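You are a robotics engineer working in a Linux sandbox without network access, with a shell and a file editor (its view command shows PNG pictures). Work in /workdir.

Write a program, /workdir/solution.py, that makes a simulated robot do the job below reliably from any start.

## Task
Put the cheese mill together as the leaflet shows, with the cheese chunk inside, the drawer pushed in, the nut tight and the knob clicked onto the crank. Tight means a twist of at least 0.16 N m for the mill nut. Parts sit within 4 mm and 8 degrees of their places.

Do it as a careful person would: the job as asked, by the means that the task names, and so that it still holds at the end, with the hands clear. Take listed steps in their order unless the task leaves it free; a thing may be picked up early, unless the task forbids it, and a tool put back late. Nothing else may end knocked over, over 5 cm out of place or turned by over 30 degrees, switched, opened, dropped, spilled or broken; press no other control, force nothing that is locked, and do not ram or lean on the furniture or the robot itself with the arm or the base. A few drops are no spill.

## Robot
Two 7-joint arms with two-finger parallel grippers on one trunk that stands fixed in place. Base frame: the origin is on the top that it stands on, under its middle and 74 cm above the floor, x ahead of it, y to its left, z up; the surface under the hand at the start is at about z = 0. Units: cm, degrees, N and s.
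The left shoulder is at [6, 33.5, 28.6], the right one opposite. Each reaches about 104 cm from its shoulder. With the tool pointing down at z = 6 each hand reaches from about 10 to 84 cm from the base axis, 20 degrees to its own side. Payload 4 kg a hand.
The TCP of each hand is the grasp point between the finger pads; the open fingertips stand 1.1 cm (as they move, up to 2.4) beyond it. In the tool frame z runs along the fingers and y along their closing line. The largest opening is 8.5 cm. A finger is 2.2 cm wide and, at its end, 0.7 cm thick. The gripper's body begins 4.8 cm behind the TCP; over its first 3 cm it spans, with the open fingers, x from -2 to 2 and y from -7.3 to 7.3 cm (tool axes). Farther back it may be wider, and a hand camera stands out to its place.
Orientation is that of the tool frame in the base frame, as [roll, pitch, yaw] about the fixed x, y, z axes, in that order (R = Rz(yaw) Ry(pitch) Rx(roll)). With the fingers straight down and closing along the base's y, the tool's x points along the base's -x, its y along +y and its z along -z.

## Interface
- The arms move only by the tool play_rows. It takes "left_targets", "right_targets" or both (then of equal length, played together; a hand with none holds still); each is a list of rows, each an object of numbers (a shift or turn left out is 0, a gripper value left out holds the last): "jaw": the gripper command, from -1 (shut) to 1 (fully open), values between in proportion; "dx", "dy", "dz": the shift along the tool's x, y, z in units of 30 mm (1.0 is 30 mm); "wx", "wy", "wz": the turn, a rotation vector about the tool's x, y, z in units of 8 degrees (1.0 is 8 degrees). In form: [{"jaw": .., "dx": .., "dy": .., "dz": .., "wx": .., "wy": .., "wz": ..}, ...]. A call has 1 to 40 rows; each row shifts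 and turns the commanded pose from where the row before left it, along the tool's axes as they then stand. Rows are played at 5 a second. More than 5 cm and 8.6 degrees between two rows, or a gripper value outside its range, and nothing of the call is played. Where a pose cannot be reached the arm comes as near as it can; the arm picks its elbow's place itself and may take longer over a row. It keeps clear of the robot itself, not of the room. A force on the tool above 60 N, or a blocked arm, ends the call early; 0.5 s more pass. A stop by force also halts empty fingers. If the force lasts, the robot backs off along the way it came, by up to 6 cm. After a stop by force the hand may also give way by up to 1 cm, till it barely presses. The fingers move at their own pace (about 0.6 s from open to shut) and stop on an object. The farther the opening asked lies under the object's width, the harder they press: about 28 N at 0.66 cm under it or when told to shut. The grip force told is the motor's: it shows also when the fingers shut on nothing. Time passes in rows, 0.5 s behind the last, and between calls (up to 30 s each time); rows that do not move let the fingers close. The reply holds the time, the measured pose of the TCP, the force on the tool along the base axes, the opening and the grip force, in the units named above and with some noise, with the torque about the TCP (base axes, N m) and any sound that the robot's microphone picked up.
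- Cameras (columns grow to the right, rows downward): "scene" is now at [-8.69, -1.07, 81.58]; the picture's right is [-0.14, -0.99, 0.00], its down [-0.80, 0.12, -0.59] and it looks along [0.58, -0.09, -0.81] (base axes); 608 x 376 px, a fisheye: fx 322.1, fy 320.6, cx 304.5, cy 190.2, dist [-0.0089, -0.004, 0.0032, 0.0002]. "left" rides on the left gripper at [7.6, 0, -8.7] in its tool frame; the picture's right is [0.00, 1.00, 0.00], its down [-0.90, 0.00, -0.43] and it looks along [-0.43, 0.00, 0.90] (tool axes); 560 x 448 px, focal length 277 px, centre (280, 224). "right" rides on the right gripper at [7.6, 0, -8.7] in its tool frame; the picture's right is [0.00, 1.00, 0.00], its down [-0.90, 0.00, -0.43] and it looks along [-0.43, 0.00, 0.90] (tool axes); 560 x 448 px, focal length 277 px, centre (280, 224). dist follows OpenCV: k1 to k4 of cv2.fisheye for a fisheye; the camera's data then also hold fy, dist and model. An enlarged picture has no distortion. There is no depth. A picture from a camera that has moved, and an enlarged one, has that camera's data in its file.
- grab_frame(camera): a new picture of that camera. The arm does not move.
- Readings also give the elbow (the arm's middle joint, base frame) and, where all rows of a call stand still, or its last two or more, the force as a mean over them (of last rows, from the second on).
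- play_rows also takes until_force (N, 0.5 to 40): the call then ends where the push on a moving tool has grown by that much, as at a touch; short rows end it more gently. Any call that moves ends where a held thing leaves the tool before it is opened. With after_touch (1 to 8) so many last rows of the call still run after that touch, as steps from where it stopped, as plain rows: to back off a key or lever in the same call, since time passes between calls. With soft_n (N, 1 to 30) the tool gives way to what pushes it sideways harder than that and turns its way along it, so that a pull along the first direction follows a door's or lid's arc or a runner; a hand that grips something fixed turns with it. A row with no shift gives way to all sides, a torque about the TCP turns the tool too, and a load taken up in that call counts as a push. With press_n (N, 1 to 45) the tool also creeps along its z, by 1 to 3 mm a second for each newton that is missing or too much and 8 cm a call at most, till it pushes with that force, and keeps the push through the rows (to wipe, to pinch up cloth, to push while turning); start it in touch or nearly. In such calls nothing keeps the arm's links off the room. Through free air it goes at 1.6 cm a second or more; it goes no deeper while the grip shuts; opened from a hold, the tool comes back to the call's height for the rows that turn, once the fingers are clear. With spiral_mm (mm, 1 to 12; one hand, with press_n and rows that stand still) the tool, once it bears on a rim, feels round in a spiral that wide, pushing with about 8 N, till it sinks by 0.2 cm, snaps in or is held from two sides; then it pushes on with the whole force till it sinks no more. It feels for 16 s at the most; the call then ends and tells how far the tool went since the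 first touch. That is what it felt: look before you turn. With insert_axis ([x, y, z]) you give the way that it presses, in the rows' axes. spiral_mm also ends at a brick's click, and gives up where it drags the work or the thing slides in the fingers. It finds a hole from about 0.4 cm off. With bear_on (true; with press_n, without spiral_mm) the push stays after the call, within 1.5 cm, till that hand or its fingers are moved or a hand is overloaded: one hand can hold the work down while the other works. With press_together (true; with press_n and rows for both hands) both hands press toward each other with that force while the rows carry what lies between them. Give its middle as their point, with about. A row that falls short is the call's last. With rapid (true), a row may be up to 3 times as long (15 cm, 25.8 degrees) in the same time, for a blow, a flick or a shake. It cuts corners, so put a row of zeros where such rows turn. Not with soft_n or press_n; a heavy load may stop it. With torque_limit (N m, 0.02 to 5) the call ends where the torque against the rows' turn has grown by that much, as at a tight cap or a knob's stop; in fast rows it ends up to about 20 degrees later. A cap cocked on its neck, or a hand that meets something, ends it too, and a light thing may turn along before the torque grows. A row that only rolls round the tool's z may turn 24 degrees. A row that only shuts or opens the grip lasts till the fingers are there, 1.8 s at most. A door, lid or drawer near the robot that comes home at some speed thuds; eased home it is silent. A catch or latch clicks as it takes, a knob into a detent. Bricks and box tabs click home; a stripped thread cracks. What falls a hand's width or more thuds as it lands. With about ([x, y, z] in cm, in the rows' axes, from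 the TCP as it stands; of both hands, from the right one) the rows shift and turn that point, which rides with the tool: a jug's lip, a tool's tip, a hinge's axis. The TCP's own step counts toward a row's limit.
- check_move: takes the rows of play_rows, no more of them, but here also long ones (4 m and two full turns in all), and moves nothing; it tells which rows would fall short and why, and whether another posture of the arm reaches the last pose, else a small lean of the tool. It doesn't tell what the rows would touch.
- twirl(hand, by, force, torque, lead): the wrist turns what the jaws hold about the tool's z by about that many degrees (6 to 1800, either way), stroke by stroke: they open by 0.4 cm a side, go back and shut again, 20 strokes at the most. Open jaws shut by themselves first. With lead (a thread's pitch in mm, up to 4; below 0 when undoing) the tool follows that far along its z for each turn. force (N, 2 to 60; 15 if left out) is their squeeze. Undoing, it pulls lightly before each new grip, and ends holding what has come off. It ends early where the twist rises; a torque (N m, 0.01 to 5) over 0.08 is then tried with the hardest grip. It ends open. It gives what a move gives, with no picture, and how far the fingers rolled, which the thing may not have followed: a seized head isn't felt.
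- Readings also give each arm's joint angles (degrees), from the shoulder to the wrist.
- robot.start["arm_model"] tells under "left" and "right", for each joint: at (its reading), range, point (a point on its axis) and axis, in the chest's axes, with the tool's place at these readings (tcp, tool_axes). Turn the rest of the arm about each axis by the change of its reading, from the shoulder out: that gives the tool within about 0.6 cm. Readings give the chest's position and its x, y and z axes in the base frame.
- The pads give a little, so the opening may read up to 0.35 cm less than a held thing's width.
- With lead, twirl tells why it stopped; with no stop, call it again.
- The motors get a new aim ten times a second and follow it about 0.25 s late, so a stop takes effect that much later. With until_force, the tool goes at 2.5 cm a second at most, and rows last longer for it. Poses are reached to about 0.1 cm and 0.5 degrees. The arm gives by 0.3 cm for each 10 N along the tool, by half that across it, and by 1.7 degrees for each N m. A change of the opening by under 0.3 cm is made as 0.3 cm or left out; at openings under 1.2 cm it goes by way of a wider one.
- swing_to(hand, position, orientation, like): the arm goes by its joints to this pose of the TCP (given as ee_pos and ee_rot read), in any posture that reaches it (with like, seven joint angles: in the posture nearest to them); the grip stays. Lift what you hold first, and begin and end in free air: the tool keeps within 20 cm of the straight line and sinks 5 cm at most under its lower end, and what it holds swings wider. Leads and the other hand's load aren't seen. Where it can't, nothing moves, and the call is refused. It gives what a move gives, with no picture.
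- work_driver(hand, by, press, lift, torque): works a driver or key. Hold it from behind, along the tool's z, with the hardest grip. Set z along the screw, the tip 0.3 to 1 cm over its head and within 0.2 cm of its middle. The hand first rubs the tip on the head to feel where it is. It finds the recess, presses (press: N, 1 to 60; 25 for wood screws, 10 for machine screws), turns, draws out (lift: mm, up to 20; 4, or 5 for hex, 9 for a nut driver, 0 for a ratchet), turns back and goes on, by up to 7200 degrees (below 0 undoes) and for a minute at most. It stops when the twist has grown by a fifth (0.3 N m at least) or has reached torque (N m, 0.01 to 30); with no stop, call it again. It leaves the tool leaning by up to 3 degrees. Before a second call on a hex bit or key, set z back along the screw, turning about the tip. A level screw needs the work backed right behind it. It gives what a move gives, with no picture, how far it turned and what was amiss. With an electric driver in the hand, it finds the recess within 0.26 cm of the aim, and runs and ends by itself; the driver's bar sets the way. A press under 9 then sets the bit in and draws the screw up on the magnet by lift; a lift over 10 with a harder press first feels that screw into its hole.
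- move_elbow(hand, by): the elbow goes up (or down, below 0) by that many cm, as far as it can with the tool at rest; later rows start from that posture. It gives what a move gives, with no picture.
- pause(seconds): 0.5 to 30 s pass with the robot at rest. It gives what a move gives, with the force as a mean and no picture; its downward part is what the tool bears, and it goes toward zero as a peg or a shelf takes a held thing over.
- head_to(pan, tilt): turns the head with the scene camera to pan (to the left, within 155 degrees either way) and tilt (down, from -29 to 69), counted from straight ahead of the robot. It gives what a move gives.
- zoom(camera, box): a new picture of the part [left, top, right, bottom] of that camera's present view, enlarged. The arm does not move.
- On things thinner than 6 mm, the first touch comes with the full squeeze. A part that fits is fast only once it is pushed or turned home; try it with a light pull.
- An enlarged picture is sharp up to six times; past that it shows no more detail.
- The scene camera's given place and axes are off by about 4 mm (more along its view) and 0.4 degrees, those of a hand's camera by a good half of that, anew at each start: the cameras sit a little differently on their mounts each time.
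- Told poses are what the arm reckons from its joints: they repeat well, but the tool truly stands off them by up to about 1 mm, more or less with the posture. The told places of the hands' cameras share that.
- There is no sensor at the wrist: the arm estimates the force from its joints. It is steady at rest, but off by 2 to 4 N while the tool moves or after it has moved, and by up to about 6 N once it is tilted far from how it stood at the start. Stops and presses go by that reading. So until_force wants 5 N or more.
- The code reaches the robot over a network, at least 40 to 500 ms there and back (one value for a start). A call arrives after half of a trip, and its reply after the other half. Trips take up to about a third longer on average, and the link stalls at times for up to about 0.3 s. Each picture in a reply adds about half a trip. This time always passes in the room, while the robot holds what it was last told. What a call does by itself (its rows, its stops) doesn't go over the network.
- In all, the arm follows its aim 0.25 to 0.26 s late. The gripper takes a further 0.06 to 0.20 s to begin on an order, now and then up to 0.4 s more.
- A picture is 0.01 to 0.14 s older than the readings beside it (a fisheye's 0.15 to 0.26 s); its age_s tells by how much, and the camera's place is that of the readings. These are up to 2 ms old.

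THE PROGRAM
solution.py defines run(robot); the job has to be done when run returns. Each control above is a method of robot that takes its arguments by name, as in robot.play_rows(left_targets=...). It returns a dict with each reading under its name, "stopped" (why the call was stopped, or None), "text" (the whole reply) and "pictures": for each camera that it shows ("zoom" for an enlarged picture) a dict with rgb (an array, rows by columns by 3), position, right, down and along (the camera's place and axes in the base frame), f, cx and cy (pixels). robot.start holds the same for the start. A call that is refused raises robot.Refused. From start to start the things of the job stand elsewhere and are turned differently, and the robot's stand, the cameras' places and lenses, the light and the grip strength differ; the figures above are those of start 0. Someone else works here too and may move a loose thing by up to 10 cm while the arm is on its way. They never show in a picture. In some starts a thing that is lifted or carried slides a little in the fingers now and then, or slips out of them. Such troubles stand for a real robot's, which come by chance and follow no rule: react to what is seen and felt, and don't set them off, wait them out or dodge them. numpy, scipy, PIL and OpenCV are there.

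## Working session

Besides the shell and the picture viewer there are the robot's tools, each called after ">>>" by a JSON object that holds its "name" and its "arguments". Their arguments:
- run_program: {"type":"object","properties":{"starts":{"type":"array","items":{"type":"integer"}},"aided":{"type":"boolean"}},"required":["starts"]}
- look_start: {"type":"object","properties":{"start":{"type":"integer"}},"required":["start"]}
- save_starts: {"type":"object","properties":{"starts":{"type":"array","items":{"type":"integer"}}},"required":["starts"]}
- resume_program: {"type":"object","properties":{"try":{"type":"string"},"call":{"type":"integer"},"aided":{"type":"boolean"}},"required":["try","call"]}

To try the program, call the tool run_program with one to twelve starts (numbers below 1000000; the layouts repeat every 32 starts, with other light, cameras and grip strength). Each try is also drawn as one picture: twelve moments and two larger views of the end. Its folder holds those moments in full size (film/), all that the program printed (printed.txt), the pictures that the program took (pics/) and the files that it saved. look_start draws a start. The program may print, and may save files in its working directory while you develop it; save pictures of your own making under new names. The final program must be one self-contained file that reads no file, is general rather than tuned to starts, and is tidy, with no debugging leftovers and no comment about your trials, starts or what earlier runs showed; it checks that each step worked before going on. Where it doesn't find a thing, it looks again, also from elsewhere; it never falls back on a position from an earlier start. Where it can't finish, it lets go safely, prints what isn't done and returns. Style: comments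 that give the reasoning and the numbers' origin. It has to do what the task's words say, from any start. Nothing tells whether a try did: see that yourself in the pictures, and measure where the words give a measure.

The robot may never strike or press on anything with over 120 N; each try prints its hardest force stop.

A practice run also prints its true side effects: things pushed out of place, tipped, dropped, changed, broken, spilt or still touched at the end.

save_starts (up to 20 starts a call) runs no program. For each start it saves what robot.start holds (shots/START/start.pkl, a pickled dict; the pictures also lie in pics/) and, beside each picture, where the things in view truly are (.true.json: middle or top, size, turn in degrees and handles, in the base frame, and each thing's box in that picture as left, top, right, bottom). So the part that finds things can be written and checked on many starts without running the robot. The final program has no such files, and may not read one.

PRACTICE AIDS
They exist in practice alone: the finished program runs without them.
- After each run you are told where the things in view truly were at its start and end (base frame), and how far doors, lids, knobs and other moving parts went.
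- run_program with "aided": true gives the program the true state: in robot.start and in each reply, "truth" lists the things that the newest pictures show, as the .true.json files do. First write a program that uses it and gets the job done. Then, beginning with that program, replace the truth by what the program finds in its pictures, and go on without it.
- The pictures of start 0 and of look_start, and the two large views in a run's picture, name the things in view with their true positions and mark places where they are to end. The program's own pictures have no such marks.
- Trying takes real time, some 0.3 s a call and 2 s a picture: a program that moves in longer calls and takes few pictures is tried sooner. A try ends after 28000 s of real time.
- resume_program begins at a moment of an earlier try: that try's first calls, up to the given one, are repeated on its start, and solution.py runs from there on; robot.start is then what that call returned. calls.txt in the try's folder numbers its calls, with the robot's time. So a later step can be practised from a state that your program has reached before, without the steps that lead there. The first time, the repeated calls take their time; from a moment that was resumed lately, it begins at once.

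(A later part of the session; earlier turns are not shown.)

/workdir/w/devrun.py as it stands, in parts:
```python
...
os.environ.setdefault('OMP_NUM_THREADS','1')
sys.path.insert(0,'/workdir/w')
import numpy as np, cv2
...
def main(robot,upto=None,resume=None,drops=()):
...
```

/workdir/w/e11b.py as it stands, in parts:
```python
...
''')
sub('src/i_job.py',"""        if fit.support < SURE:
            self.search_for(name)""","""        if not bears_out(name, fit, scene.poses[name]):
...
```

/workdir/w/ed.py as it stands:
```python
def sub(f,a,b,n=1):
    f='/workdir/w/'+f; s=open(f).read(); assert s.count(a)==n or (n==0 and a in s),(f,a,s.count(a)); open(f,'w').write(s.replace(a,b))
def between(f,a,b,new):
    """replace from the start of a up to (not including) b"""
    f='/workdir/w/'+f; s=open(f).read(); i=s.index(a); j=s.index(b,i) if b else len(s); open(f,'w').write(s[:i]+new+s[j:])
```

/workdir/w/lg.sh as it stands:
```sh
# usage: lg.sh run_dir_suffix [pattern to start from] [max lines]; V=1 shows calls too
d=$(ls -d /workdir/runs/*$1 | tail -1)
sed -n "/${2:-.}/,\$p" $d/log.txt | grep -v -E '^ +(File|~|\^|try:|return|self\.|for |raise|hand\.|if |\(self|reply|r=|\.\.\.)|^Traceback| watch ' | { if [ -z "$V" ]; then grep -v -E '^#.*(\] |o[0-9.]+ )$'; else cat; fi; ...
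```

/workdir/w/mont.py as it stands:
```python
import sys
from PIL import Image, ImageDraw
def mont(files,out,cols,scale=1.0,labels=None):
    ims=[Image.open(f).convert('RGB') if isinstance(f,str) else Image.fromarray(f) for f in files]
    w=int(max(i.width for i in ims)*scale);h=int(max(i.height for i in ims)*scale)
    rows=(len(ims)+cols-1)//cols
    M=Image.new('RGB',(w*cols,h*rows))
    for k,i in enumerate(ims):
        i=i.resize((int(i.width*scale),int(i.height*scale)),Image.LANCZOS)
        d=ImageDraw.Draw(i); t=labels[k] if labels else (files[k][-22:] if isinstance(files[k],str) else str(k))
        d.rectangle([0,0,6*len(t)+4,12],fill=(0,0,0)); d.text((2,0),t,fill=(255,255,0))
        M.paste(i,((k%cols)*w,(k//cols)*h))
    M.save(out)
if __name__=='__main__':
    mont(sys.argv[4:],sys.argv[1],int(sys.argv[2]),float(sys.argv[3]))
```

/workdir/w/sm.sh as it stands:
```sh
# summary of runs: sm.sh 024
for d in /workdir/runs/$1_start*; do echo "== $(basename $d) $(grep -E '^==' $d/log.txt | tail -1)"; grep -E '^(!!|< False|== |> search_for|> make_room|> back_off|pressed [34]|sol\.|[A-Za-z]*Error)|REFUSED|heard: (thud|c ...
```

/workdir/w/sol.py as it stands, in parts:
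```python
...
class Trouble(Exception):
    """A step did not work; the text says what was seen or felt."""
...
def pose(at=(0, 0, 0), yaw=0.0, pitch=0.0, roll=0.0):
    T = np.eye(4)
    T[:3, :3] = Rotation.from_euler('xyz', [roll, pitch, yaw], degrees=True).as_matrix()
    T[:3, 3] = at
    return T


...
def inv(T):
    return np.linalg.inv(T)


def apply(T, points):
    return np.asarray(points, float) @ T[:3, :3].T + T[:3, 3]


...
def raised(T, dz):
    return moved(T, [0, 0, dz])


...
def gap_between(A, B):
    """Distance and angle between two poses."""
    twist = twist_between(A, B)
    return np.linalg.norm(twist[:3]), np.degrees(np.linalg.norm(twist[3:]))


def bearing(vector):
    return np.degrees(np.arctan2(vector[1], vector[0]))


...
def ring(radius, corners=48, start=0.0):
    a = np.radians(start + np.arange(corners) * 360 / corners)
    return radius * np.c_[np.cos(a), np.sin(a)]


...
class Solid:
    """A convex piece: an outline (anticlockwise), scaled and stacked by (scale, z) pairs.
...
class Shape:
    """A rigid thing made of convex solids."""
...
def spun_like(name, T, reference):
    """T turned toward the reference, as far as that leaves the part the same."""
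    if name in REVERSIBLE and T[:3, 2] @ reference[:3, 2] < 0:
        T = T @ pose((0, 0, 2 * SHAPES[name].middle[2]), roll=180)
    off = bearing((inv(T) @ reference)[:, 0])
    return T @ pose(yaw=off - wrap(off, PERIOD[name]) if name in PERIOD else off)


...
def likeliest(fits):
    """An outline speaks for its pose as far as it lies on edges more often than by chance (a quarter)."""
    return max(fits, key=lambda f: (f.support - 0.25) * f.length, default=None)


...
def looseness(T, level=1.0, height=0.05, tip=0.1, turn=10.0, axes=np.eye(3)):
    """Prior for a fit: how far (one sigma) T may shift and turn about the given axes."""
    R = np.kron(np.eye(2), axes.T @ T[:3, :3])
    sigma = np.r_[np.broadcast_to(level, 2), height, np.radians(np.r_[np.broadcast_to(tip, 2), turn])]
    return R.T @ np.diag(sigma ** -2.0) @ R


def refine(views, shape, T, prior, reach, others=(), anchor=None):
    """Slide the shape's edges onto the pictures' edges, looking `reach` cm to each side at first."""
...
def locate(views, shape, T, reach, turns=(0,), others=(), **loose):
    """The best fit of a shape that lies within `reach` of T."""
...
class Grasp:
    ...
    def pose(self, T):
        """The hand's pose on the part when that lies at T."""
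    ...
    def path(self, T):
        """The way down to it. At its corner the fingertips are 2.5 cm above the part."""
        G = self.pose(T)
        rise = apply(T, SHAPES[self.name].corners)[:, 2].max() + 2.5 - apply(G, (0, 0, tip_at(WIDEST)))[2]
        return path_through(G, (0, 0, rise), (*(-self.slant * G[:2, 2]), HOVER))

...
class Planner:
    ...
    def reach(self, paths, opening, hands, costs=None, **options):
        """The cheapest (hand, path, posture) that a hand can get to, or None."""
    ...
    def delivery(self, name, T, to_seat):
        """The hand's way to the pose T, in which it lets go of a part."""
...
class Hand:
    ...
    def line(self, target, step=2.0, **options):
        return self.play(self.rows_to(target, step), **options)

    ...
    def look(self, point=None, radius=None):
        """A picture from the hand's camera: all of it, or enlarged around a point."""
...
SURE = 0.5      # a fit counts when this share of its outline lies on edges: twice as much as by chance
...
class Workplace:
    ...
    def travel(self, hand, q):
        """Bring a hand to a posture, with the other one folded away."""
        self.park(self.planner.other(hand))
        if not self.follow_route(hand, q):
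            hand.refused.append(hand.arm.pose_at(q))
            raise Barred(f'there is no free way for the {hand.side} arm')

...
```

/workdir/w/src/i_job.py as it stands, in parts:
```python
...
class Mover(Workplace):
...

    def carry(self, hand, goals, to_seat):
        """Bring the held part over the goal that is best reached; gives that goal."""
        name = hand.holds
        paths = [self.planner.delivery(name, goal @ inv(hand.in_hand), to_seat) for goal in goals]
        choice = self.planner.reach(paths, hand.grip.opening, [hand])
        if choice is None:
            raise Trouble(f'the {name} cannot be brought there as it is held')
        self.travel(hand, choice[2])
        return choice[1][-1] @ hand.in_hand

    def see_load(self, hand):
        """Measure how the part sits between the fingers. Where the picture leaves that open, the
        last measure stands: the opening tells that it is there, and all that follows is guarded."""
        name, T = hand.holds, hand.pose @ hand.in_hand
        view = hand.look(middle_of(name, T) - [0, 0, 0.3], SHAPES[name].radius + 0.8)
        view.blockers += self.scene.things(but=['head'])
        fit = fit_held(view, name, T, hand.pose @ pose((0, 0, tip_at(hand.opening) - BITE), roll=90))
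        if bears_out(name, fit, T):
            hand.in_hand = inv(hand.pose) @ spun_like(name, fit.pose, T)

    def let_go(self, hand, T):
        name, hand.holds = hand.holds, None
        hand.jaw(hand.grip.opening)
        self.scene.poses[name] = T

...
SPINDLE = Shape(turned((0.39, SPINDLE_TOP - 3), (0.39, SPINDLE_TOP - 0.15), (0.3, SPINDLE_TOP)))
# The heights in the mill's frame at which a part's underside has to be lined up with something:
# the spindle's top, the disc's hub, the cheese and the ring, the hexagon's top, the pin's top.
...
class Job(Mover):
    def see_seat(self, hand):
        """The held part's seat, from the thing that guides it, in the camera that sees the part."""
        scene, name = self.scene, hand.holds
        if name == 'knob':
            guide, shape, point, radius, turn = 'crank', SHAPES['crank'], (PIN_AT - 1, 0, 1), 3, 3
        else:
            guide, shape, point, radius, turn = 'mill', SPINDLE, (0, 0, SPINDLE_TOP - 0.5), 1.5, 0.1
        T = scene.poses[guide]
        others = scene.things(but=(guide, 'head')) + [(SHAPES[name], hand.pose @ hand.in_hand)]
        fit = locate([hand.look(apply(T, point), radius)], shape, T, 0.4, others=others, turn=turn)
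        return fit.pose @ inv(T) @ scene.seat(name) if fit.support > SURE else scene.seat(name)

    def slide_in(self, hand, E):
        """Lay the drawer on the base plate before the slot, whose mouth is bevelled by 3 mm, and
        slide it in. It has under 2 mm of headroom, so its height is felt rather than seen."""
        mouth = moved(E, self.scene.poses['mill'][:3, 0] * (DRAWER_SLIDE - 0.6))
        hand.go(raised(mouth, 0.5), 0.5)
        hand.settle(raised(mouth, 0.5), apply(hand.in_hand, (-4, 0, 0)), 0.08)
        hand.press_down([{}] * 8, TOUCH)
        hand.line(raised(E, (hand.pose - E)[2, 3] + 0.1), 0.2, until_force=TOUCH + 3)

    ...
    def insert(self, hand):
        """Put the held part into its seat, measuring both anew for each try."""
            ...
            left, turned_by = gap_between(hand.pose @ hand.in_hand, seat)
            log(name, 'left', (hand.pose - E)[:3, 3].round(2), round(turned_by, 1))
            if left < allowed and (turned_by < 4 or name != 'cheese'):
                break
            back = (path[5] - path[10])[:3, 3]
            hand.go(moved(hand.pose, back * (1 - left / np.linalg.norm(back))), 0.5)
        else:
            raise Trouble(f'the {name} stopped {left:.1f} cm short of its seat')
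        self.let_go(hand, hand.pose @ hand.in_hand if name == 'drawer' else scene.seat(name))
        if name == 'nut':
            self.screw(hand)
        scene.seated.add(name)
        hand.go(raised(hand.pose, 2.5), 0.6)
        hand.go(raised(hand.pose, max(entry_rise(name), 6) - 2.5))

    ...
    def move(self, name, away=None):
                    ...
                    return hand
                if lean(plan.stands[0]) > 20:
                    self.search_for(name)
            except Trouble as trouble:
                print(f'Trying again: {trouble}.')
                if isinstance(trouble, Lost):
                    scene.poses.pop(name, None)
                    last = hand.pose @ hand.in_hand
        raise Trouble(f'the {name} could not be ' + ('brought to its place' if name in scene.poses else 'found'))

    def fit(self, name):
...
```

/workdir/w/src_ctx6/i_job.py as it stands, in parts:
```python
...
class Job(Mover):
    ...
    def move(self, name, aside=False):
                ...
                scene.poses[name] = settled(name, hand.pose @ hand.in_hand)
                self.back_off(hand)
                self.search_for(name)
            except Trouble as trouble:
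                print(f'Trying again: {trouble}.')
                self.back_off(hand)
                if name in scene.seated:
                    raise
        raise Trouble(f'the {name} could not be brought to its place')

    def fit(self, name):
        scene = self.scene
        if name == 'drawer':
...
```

View /tmp/m.png

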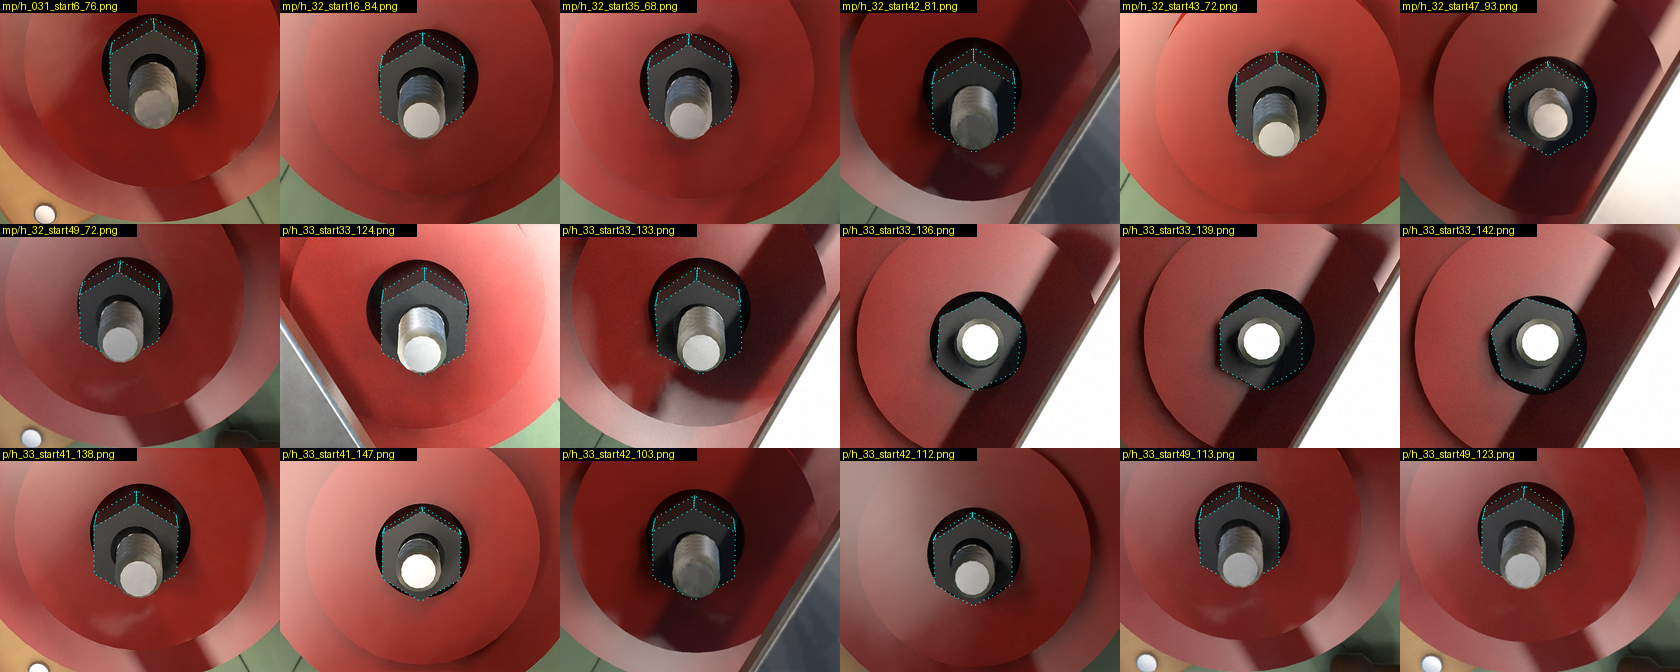

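```bash
cd /workdir && for d in runs/0{23,24,31,32,33}_start*; do s=$(grep 'check crank' $d/log.txt | sort -k5 -r | head -1 | sed -E 's/.*sup ([0-9.]+) seen [0-9.]+ \[([^]]*)\] \[([^]]*)\].*/\1 [\3]/'); echo "${d#runs/} $s $(grep -E '^nut left' $d/log.txt | cut -c9- | tr '\n' ' ') $(grep twirl $d/log.txt | wc -l)"; done | cut -c1-130; V=1 W=170 sh w/lg.sh 031_start3 'fit68 ' 14 | grep '^#'
```

```text
023_start0 check crank 0.64 0.97 [-0.04 -0.04  0.11] 4.2  [ 0.    0.08 -0.05]  3
023_start15 check crank 0.52 0.91 [-0.11 -0.12 -0.02] 2.4  [ 0.07 -0.1  -0.06]  3
023_start7 check crank 0.52 0.62 [ 0.05 -0.49  0.04] 1.7  [ 0.06 -0.06  0.3 ]  [ 0.08 -0.05  0.04]  3
023_start9 check crank 0.92 0.47 [-0.19  0.16 -0.09] 2.3  [ 0.04  0.01 -0.03]  3
024_start1 0.91 [1.5 2.0 -88.9]  [0.04 0.01 0.  ]  3
024_start10 0.83 [2.4 7.6 -179.3]  [ 0.01 -0.01 -0.07]  3
024_start13 0.86 [1.6 6.1 -89.3]  [ 0.06  0.02 -0.05]  3
024_start17   0
024_start3 0.19 [-2.4 0.4 -90.3]  0
024_start4 0.79 [-1.2 5.8 -90.6]  [ 0.01 -0.    0.04]  3
024_start5 0.99 [2.1 0.2 -89.4]  [ 0.02 -0.07  0.01]  3
024_start8 0.92 [1.5 5.9 179.2]  [ 0.05 -0.05  0.01]  3
031_start12 0.80 [-2.7 17.4 -90.4]  [ 0.04 -0.04 -0.04]  3
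031_start13 0.97 [2.0 1.1 -88.6]  [0.03 0.01 0.06]  3
031_start16   0
031_start19 0.95 [2.2 -0.5 179.9]  [-0.   -0.03 -0.02]  3
031_start3 0.87 [-0.2 21.3 -90.3]  0
031_start6 0.90 [1.4 7.7 -90.1]  [0.03 0.06 0.03]  3
032_start16 0.81 [2.7 17.4 -179.9]  [ 0.08  0.07 -0.03]  3
032_start35 0.85 [-0.8 3.9 -89.1]  [-0.02 -0.04  0.  ]  3
032_start42 0.78 [2.4 18.2 -179.0]  [ 0.04 -0.04  0.03]  3
032_start43 0.92 [-1.0 5.0 -179.7]  [ 0.08 -0.02  0.01]  3
032_start47 0.79 [0.6 15.4 -89.8]  [ 0.02 -0.04 -0.01]  3
032_start49 0.90 [0.1 8.7 -90.6]  [ 0.05 -0.02 -0.01]  3
033_start33 0.74 [3.7 19.9 -89.6]  0
033_start41 0.95 [2.1 0.1 -180.0]  0
033_start42 0.79 [2.0 16.5 -179.6]  0
033_start49 0.97 [1.4 0.3 -90.5]  0
#267 t538 l 7r {'until_force': 7} [32.94 -9.68 19.04] [178.1 -12.7 -60.6] F[-1 -1 1] o2.73 
#268 t539 l 1r  [33.08 -9.65 19.04] [178.1 -12.7 -60.6] F[-0 0 1] o2.73 
#269 t540 l 1r  [32.96 -9.68 18.97] [178.1 -12.7 -60.6] F[-0 0 1] o2.73 
#270 t542 l 6r {'until_force': 7} [32.96 -9.66 17.96] [178.1 -12.7 -60.6] F[-0 -0 1] o2.73 
#271 t544 l 4r  [32.95 -9.64 17.68] [178.1 -12.8 -60.6] F[-0 -0 4] o2.73 
#272 t545 l jaw-0.02  [32.95 -9.59 17.56] [178.2 -12.7 -60.6] F[-0 0 2] o4.17 
#273 t547 l 5r  [32.98 -9.62 20.09] [178.2 -12.8 -60.6] F[2 -0 1] o4.17 
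#274 t548 l 2r  [32.93 -9.58 23.61] [178.2 -12.7 -60.6] F[0 -1 1] o4.17 
```

```bash
cd /workdir && cat > /tmp/e.py <<'E'
import sys; sys.path.insert(0,'/workdir/w')
from ed import *
between('src/i_job.py',"    def carry(self","    def see_load(",'''    def carry(self, hand, goals, to_seat):
        """Bring the held part over the goal that is best reached; gives that goal. If the part has
        slid or swung so that the fingers would meet the table first, the goal is raised."""
        name = hand.holds
        for rise in (0,) if to_seat else (0, 0.5, 1, 2):
            paths = [self.planner.delivery(name, raised(goal, rise) @ inv(hand.in_hand), to_seat) for goal in goals]
            choice = self.planner.reach(paths, hand.grip.opening, [hand])
            if choice:
                self.travel(hand, choice[2])
                return choice[1][-1] @ hand.in_hand
        raise Trouble(f'the {name} cannot be brought there as it is held')

''')
sub('src/i_job.py',"""        raise Trouble(f'the {name} could not be ' + ('brought to its place' if name in scene.poses else 'found'))
""","""        else:
            raise Trouble(f'the {name} could not be brought to its place')
        raise Trouble(f'the {name} could not be found')
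""")
sub('src/i_job.py',"""# The heights in the mill's""","""HEXAGON = Shape(Solid(ring(0.866, 6, 30), [(1, 0), (1, 1)]), black=True)       # the plate's, above the lid
# The heights in the mill's""")
between('src/i_job.py',"        fit = locate([hand.look(apply(T, point), radius)]","    def slide_in(",'''        view = hand.look(apply(T, point), radius)
        fit = locate([view], shape, T, 0.4, others=others, turn=turn)
        seat = fit.pose @ inv(T) @ scene.seat(name) if fit.support > SURE else scene.seat(name)
        if name == 'crank':
            # The plate turns freely, and the crank's hole has only 5 degrees of play on it.
            loose, others = looseness(seat, level=0.05, height=0.1, turn=5), others + [(shape, fit.pose)]
            fit = likeliest(refine([view], HEXAGON, seat @ pose(yaw=yaw), loose, 0.15, others) for yaw in range(-30, 30, 10))
            if fit.support > SURE + 0.2:
                return spun_like('plate', seat @ pose(yaw=bearing((inv(seat) @ fit.pose)[:, 0])), seat)
        return seat

''')
sub('src/i_job.py',"""        self.let_go(hand, hand.pose @ hand.in_hand if name == 'drawer' else scene.seat(name))
""","""        if name == 'crank' and gap_between(seat, goal)[1] > 3:
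            # Turn the plate with it, until it points as in the leaflet.
            hand.line(seat @ pose(yaw=bearing((inv(seat) @ goal)[:, 0])) @ inv(seat) @ hand.pose)
        self.let_go(hand, hand.pose @ hand.in_hand if name == 'drawer' else scene.seat(name))
""")
E
python3 /tmp/e.py && sh w/build.sh && cat > solution.py <<'E'
import sys
sys.path.insert(0,'/workdir/w')
import devrun
def run(robot):
    devrun.main(robot,resume='/workdir/runs/031_start3/state_crank.pkl')
E
sh w/sm.sh 033 | cut -c1-330; grep -h -E 'drawer left|cheese left|push left' runs/033*/log.txt | tr '\n' ';'; V=1 W=170 sh w/lg.sh 033_start42 '> insert' 14 | grep '^#'
```

```text
== 033_start33 == crank at call 382 cpu 71 mem 303 223
[drawer]#42 heard: thud;!! insert : the drawer slipped out of the fingers;> back_off right;> search_for drawer ;[disc][cheese][barrel][plate][lid][crank]< False;> back_off left;< False;> search_for crank;> back_off left;!! insert : the crank stopped 1.1 cm short of its seat;> back_off left;!! set_down : the crank cannot be broug
== 033_start41 == end at call 468 cpu 75 mem 255 178
[drawer]< False;> back_off left;< False;> search_for drawer;> back_off left;[disc][cheese][barrel][plate]< False;> back_off left;[lid][crank][end]
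== 033_start42 == crank at call 388 cpu 50 mem 339 201
[drawer][disc][cheese]> back_off right;[barrel][plate][lid][crank]!! insert : the left arm stopped 1.7 cm short: None;> back_off left;!! set_down : the crank cannot be brought there as it is held;!! back_off : the crank cannot be brought there as it is held;> back_off left;!! set_down : the crank cannot be brought there as it is
== 033_start49 == end at call 494 cpu 91 mem 298 232
[drawer]> back_off right;[disc][cheese]< False;> back_off right;[barrel]< False;> back_off right;< False;> search_for barrel;> back_off right;[plate][lid][crank]#420 heard: thud;!! set_down : the crank slipped out of the fingers;> back_off left;> search_for crank ;[end]
drawer left [-0.1   0.09 -0.02] 0.4;push left -0.0 [ 0.34  0.   -0.94];cheese left [-0.03 -0.04 -0.01] 0.7;cheese left [-0.   -0.04 -0.03] 0.8;cheese left [ 0.01 -0.01 -0.09] 0.2;> take drawer left w5.8 tilt 20 slant 0 seat True;> take drawer left w5.8 tilt 0 slant 0 seat True;> take drawer left w5.8 tilt 20 slant 0 seat True;drawer left [ 0.03  0.16 -0.06] 0.4;push left -0.06 [-0.   -0.34 -0.94];> see_at_mill drawer left;> take cheese left w4.1 tilt 35 slant 0 seat True;cheese left [0.   0.   0.07] 0.1;> see_at_mill cheese left;> take cheese left w4.1 tilt 20 slant 0 seat True;cheese left [ 0.02 -0.02 -0.04] 0.3;> see_at_mill cheese left;> take drawer left w5.8 tilt 0 slant 0 seat True;drawer left [-0.    1.31 -0.1 ] 1.8;drawer left [-0.07  0.07 -0.23] 0.1;push left -0.03 [ 0. -0. -1.];> see_at_mill drawer left;> take cheese left w4.1 tilt 10 slant 0 seat True;cheese left [ 0.02  0.01 -0.01] 0.6;> see_at_mill cheese left;> take cheese left w4.1 tilt 20 slant 0 seat True;cheese left [-0.01  0.01 -0.01] 0.7;> see_at_mill cheese left;drawer left [-0.06  0.01 -0.1 ] 0.3;push left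 -0.04 [ 0.  0. -1.];> take cheese left w4.1 tilt 45 slant 0 seat True;cheese left [-0.01  0.    0.08] 0.7;> see_at_mill cheese left;cheese left [ 0.01 -0.01 -0.07] 0.3;#42 t122 l swing_to  [59.98 6.84 17.61] [179.8 -0.2 90.1] F[-0 1 0] o5.79 q[24 46 -5 62 4 72 -118] 
#43 t124 l 7r  [60.01 6.94 5.39] [179.8 -0.2 90.1] F[-1 2 1] o5.79 
#45 t126 l 3r  [60.10 6.28 4.16] [179.8 -0.2 90.1] F[0 2 -0] o5.79 
#46 t127 l 1r  [60.00 6.18 4.17] [179.8 -0.2 90.1] F[1 2 0] o5.79 
#47 t130 l 8r {'press_n': 7, 'insert_axis': [-0.003490651415223733, -0.0034906301489806813, 0.9999878153526975]} [60.07 6.29 3.53] [179.9 -0.1 90.1] F[-1 2 7] o5.79 
#48 t132 l 11r {'until_force': 10} [60.02 5.56 3.54] [-180.0 -0.5 90.3] F[-2 0 4] o5.79 stopped in row 8 (left hand): the force on the tool changed by as much as was aske
#50 t134 l 3r  [60.00 6.82 3.51] [-180.0 -0.5 90.4] F[-1 -1 3] o5.79 
#51 t136 l 2r  [60.03 6.79 5.42] [-180.0 -2.4 89.9] F[-0 3 -1] o5.79 
#53 t138 l 3r  [60.13 6.20 4.20] [-179.9 -2.4 90.0] F[0 1 2] o5.79 
```

>>> {"name": "resume_program", "arguments": {"try": "031_start3", "call": 248, "aided": true}}

```text
start 3: the program ran to its end; ended at 1288 s after 324 calls; force stops 0; side effects: none; picture: runs/034_start3/film.png
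truly, at the start (base frame, cm): mill drawer middle [28.7, 7.3, 1.7], turned 32.0 degrees; grating disc middle [10.7, 14.7, 0.8], turned 32.0 degrees; cheese chunk middle [24.8, 31.0, 1.7], turned 33.0 degrees; mill barrel middle [50.2, 20.8, 3.5], turned -73.0 degrees; press plate middle [34.4, -23.3, 3.3], turned 113.0 degrees; mill lid middle [31.4, -34.9, 1.3], turned 34.0 degrees; mill crank middle [15.5, -6.0, 0.9], turned 128.0 degrees; crank knob middle [18.0, -27.9, 1.3], turned 170.0 degrees; mill nut middle [21.7, -34.6, 0.7], turned 134.0 degrees; leaflet middle [52.1, -10.2, 13.3], turned -86.0 degrees
truly, at the end (base frame, cm): mill drawer middle [31.5, -10.0, 2.7], turned -90.0 degrees; grating disc middle [33.0, -9.9, 6.6], turned -35.0 degrees; cheese chunk middle [32.9, -12.0, 7.7], turned -93.0 degrees; mill barrel middle [33.0, -9.9, 9.5], turned -103.0 degrees; press plate middle [33.0, -10.0, 12.7], turned 129.0 degrees; mill lid middle [33.0, -9.9, 13.7], turned 44.0 degrees; mill crank middle [31.5, -13.0, 15.9], turned -116.0 degrees; crank knob middle [33.0, -33.9, 1.6], turned -144.0 degrees; mill nut middle [33.0, -10.0, 16.8], turned 148.0 degrees
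Trying again: the knob did not click.
Trying again: the knob did not click.
Trying again: the knob did not click.
EXC Trouble('the knob does not stay in its place')
```

```bash
cd /workdir
W=175 sh w/lg.sh 034_start3 '== crank' 90 | awk '!/check crank/ || $5>0.45' | cut -c1-175 | head -70
```

```text
== crank at call 248 cpu 1 mem 107 106
> fit crank
> take crank left w2.85 tilt 10 slant 0 seat True
   fit4 inspect crank sup 0.82 seen 1.00 [3.83 -17.91 -0.01] [0 0 -134.3] moved [-0.02 -0.02 -0.01] 0.1deg err[0.14 -0.15 0.04]
   fit5 inspect crank sup 0.76 seen 1.00 [3.84 -17.92 -0.03] [0.0 0 -134.3] moved [0.01 -0.02 -0.02] 0.0deg err[0.15 -0.17 0.02]
> insert left
   fit6 see_seat spindle sup 1.00 seen 0.67 [33.14 -10.10 0.01] [0 -0.1 179.9] moved [0.16 -0.09 0.01] 0.0deg
   fit7 see_load crank sup 0.88 seen 0.87 [33.29 -10.16 18.64] [-0.2 2.2 -89.8] moved [0.12 -0.11 0] 2.0deg err[0.21 -0.17 -0.03]
crank left [-0.03 -0.04  0.06] 0.1
> confirm left crank
> see_at_mill crank left
   fit9 check crank sup 0.69 seen 0.97 [33.00 -10.20 15.25] [-4.4 10.2 -88.5] moved [0.01 -0.16 0.01] 5.9deg err[0.16 -0.09 0.10]
   fit10 check crank sup 0.76 seen 0.97 [33.04 -10.10 15.36] [-2.6 17.3 -89.4] moved [0.05 -0.01 -0.17] 4.3deg err[0.12 -0.01 -0.21]
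   fit11 check crank sup 0.76 seen 0.98 [33.11 -10.12 15.58] [-0.2 19.0 -89.6] moved [0.11 0.05 -0.23] 2.1deg err[0.13 -0.03 -0.09]
== nut at call 274 cpu 3 mem 159 112
> fit nut
> take nut left w2.66 tilt 0 slant 0 seat True
   fit14 inspect nut sup 0.93 seen 1.00 [21.83 -34.67 0] [0.0 0 0] moved [0.00 -0.01 0.01] 0.0deg err[0.13 -0.07 0]
   fit15 inspect nut sup 0.81 seen 1.00 [21.84 -34.74 0.03] [0 0 0] moved [0.01 -0.07 0.02] 0.0deg err[0.14 -0.14 0.03]
> insert left
   fit16 see_seat spindle sup 0.97 seen 0.65 [33.09 -10.08 0] [0 -0.1 179.9] moved [0.11 -0.07 0] 0.0deg
   fit17 see_load nut sup 0.85 seen 0.90 [33.11 -10.12 19.56] [-0.1 -0.1 13.3] moved [0.07 -0.02 -0.03] 1.5deg err[0.20 -0.22 -0.04]
nut left [ 0.06 -0.09 -0.03] 0.4
> screw left
#299 t646 l twirl {'by': 900, 'force': 15, 'torque': 0.3, 'lead': 1.25} [33.04 -10.07 19.00] [179.1 -0.6 119.9] F[-1 -2 1] o4.23 fingers rolled: 900.0 | strokes: 6
#300 t717 l twirl {'by': 900, 'force': 15, 'torque': 0.3, 'lead': 1.25} [33.08 -10.13 18.60] [178.9 -0.1 119.8] F[-1 -0 -1] o4.23 fingers rolled: 900.0 | strokes: 6
#301 t758 l twirl {'by': 900, 'force': 15, 'torque': 0.3, 'lead': 1.25} [33.05 -10.03 18.39] [179.8 0.6 161.4] F[-2 2 1] o4.29 fingers rolled: 342.0 | strokes: 4 | stopped: th
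> confirm left nut
> see_at_mill nut left
   fit18 check nut sup 0.92 seen 1.00 [32.90 -9.97 16.41] [-0.3 -1.2 -178.1] moved [-0.09 0.05 0.31] 2.3deg err[-0.08 0.03 0.31]
== knob at call 304 cpu 6 mem 171 113
> fit knob
> take knob left w2.5 tilt 20 slant 0 seat False
   fit20 inspect knob sup 0.93 seen 1.00 [19.58 -28.21 1.33] [178.3 85.6 -11.4] moved [0.02 0.06 -0.04] 2.8deg err[0.06 -0.05 -0.09]
   fit21 inspect knob sup 0.93 seen 1.00 [19.56 -28.20 1.29] [178.1 86.1 -11.5] moved [-0.02 0.02 -0.04] 0.5deg err[0.04 -0.04 -0.11]
> set_down left 
   fit22 see_load knob sup 0.90 seen 0.87 [20.09 -26.35 15.37] [177.2 87.3 87.0] moved [0.05 -0.09 -0.02] 0.1deg err[0.08 -0.20 -0.01]
   fit23 see_load knob sup 0.87 seen 0.88 [20.04 -26.20 2.89] [177.0 87.3 86.6] moved [0.01 -0.01 0.03] 0.2deg err[0.13 -0.24 -0.08]
> search_for knob
> identify knob 
   ident1 knob sup 0.87 lean 94 low -0.07 [19.73 -27.70 1.24] true [19.60 -27.60 1.30]
> back_off left
> take knob right w2.5 tilt 60 slant 10 seat False
   fit25 inspect knob sup 0.99 seen 1.00 [19.58 -25.97 1.37] [-179.2 87.0 92.0] moved [-0.09 0 0.03] 3.0deg err[0.01 0.08 -0.01]
   fit26 inspect knob sup 0.95 seen 1.00 [19.58 -25.98 1.40] [-179.2 87.1 92.0] moved [0 -0.01 0.03] 0.1deg err[0.01 0.08 0.03]
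> set_down right 
#352 swing_to REFUSED it found no way there; nothing moved
   fit27 see_load knob sup 0.89 seen 0.91 [20.01 -27.88 14.06] [-0.1 -0.4 179.7] moved [0.03 -0.08 0.01] 0.6deg err[0.02 0.01 0.01]
   fit28 see_load knob sup 0.93 seen 0.87 [19.96 -27.72 1.46] [-0.2 -0.1 -179.9] moved [0 0.05 0.02] 0.2deg err[0.07 -0.03 -0.09]
> back_off right
> take knob left w2.5 tilt 0 slant 0 seat True
   fit30 inspect knob sup 0.98 seen 1.00 [20.18 -27.87 0.02] [0.0 0 -180.0] moved [0.00 -0.11 0.02] 0.0deg err[0.08 -0.17 -0.03]
   fit31 inspect knob sup 0.97 seen 1.00 [20.18 -27.93 0.03] [0.0 0 -180.0] moved [0.00 -0.06 0.01] 0.0deg err[0.08 -0.23 -0.02]
> insert left
   fit32 see_seat crank sup 0.21 seen 0.49 [32.57 -9.84 14.95] [-0.1 0 -88.4] moved [-0.43 0.18 0] 1.7deg
   fit33 see_load knob sup 0.99 seen 0.78 [33.09 -17.20 18.81] [-0.2 -0.1 -165.3] moved [0.04 -0.01 0.02] 0.2deg err[0.20 -0.20 0.06]
knob left [-0.05  0.   -0.04] 0.3
#386 t923 l jaw-0.11  [32.90 -17.15 19.10] [-180.0 0 -60.3] F[-0 -0 1] o3.81 heard: thud
> press_knob left
pressed 15 [ 0.03  0.01 -3.03]
pressed 25 [ 0.1  -0.07 -3.25]
pressed 35 [ 0.12 -0.07 -3.27]
pressed 45 [ 0.14 -0.06 -3.29]
pressed 45 [ 0.15 -0.06 -3.29]
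!! Trouble in press_knob : the knob did not click
> back_off left
> back_off right
> take knob right w2.5 tilt 0 slant 0 seat True
   fit35 inspect knob sup 0.26 seen 1.00 [33.96 -16.83 15.55] [0 -0.1 179.9] moved [0.12 -0.04 0] 0.0deg err[-28.94 30.67 15.80]
> search_for knob
```

```bash
cd /workdir && python3 w/mont.py /tmp/m.png 3 0.9 runs/034_start3/fit016*.jpg runs/034_start3/fit018*.jpg runs/034_start3/fit032*.jpg; grep -h 'see_seat crank' runs/0{23,24,31,32}*/log.txt | awk '{print $5}' | tr '\n' ' '; echo; grep -h '^pressed' runs/0{23,24,31,32}*/log.txt | sed -E 's/\[.* +([-0-9.]+) *\]/\1/; s/pressed //' | tr '\n' ';'; echo; V=1 W=170 sh w/lg.sh 033_start42 '> insert' 22 | cut -c1-160
```

```text
0.88 0.92 0.89 0.90 0.84 0.85 0.85 0.88 0.87 0.88 0.89 0.86 0.93 0.90 0.85 0.89 0.83 0.88 0.88 0.85 
15 -0.19;15 -0.19;25 -0.31;15 -0.22;25 -0.36;15 -0.18;25 -0.34;15 -0.29;15 -0.2;15 -0.14;15 -0.1;25 -0.25;15 -0.21;15 -0.17;15 -0.2;15 -0.16;15 -0.16;25 -0.27;15 -0.17;25 -0.3;15 -0.24;15 -0.08;25 -0.22;15 -0.22;15 -0.12;25 -0.22;15 -0.12;25 -0.25;15 -0.16;
> insert left
#42 t122 l swing_to  [59.98 6.84 17.61] [179.8 -0.2 90.1] F[-0 1 0] o5.79 q[24 46 -5 62 4 72 -118] 
#43 t124 l 7r  [60.01 6.94 5.39] [179.8 -0.2 90.1] F[-1 2 1] o5.79 
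   fit18 see_load drawer sup 0.57 seen 0.96 [60.03 6.74 2.78] [0 -0.1 89.9] moved [0.02 0.02 0] 0.1deg err[-0.07 0.06 -0.14]
#45 t126 l 3r  [60.10 6.28 4.16] [179.8 -0.2 90.1] F[0 2 -0] o5.79 
#46 t127 l 1r  [60.00 6.18 4.17] [179.8 -0.2 90.1] F[1 2 0] o5.79 
#47 t130 l 8r {'press_n': 7, 'insert_axis': [-0.003490651415223733, -0.0034906301489806813, 0.9999878153526975]} [60.07 6.29 3.53] [179.9 -0.1 90.1] F[-1 2 7] o
#48 t132 l 11r {'until_force': 10} [60.02 5.56 3.54] [-180.0 -0.5 90.3] F[-2 0 4] o5.79 stopped in row 8 (left hand): the force on the tool changed by as much a
   fit19 see_load drawer sup 0.54 seen 0.91 [60.03 5.38 0.82] [-0.1 1.6 90.2] moved [-0.01 0 -0.10] 2.0deg err[-0.08 0.14 -0.23]
drawer left [-0.    1.31 -0.1 ] 1.8
#50 t134 l 3r  [60.00 6.82 3.51] [-180.0 -0.5 90.4] F[-1 -1 3] o5.79 
#51 t136 l 2r  [60.03 6.79 5.42] [-180.0 -2.4 89.9] F[-0 3 -1] o5.79 
   fit20 see_load drawer sup 0.61 seen 0.96 [60.03 6.70 2.71] [0 -0.2 89.8] moved [0 0 0.01] 0.1deg err[-0.07 0.11 -0.11]
#53 t138 l 3r  [60.13 6.20 4.20] [-179.9 -2.4 90.0] F[0 1 2] o5.79 
#54 t139 l 1r  [60.01 6.13 4.16] [-179.9 -2.4 90.0] F[1 2 2] o5.79 
#55 t141 l 8r {'press_n': 7, 'insert_axis': [-0.04187565372919962, 0.001743797416388148, 0.999121308348152]} [60.15 6.08 3.58] [180.0 -2.0 89.9] F[-2 3 8] o5.79
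#56 t144 l 10r {'until_force': 10} [59.97 4.22 3.50] [-179.9 -2.4 89.9] F[1 3 1] o5.79 
drawer left [-0.07  0.07 -0.23] 0.1
#57 t145 l jaw0.67  [59.95 4.21 3.46] [-179.9 -2.4 89.9] F[0 2 1] o7.08 
#58 t147 l 5r  [59.94 4.25 5.96] [-179.9 -2.4 89.9] F[-1 0 -2] o7.08 
#59 t149 l 8r  [59.96 4.28 21.14] [-179.9 -2.4 89.9] F[-0 2 1] o7.08 
> push_drawer
```

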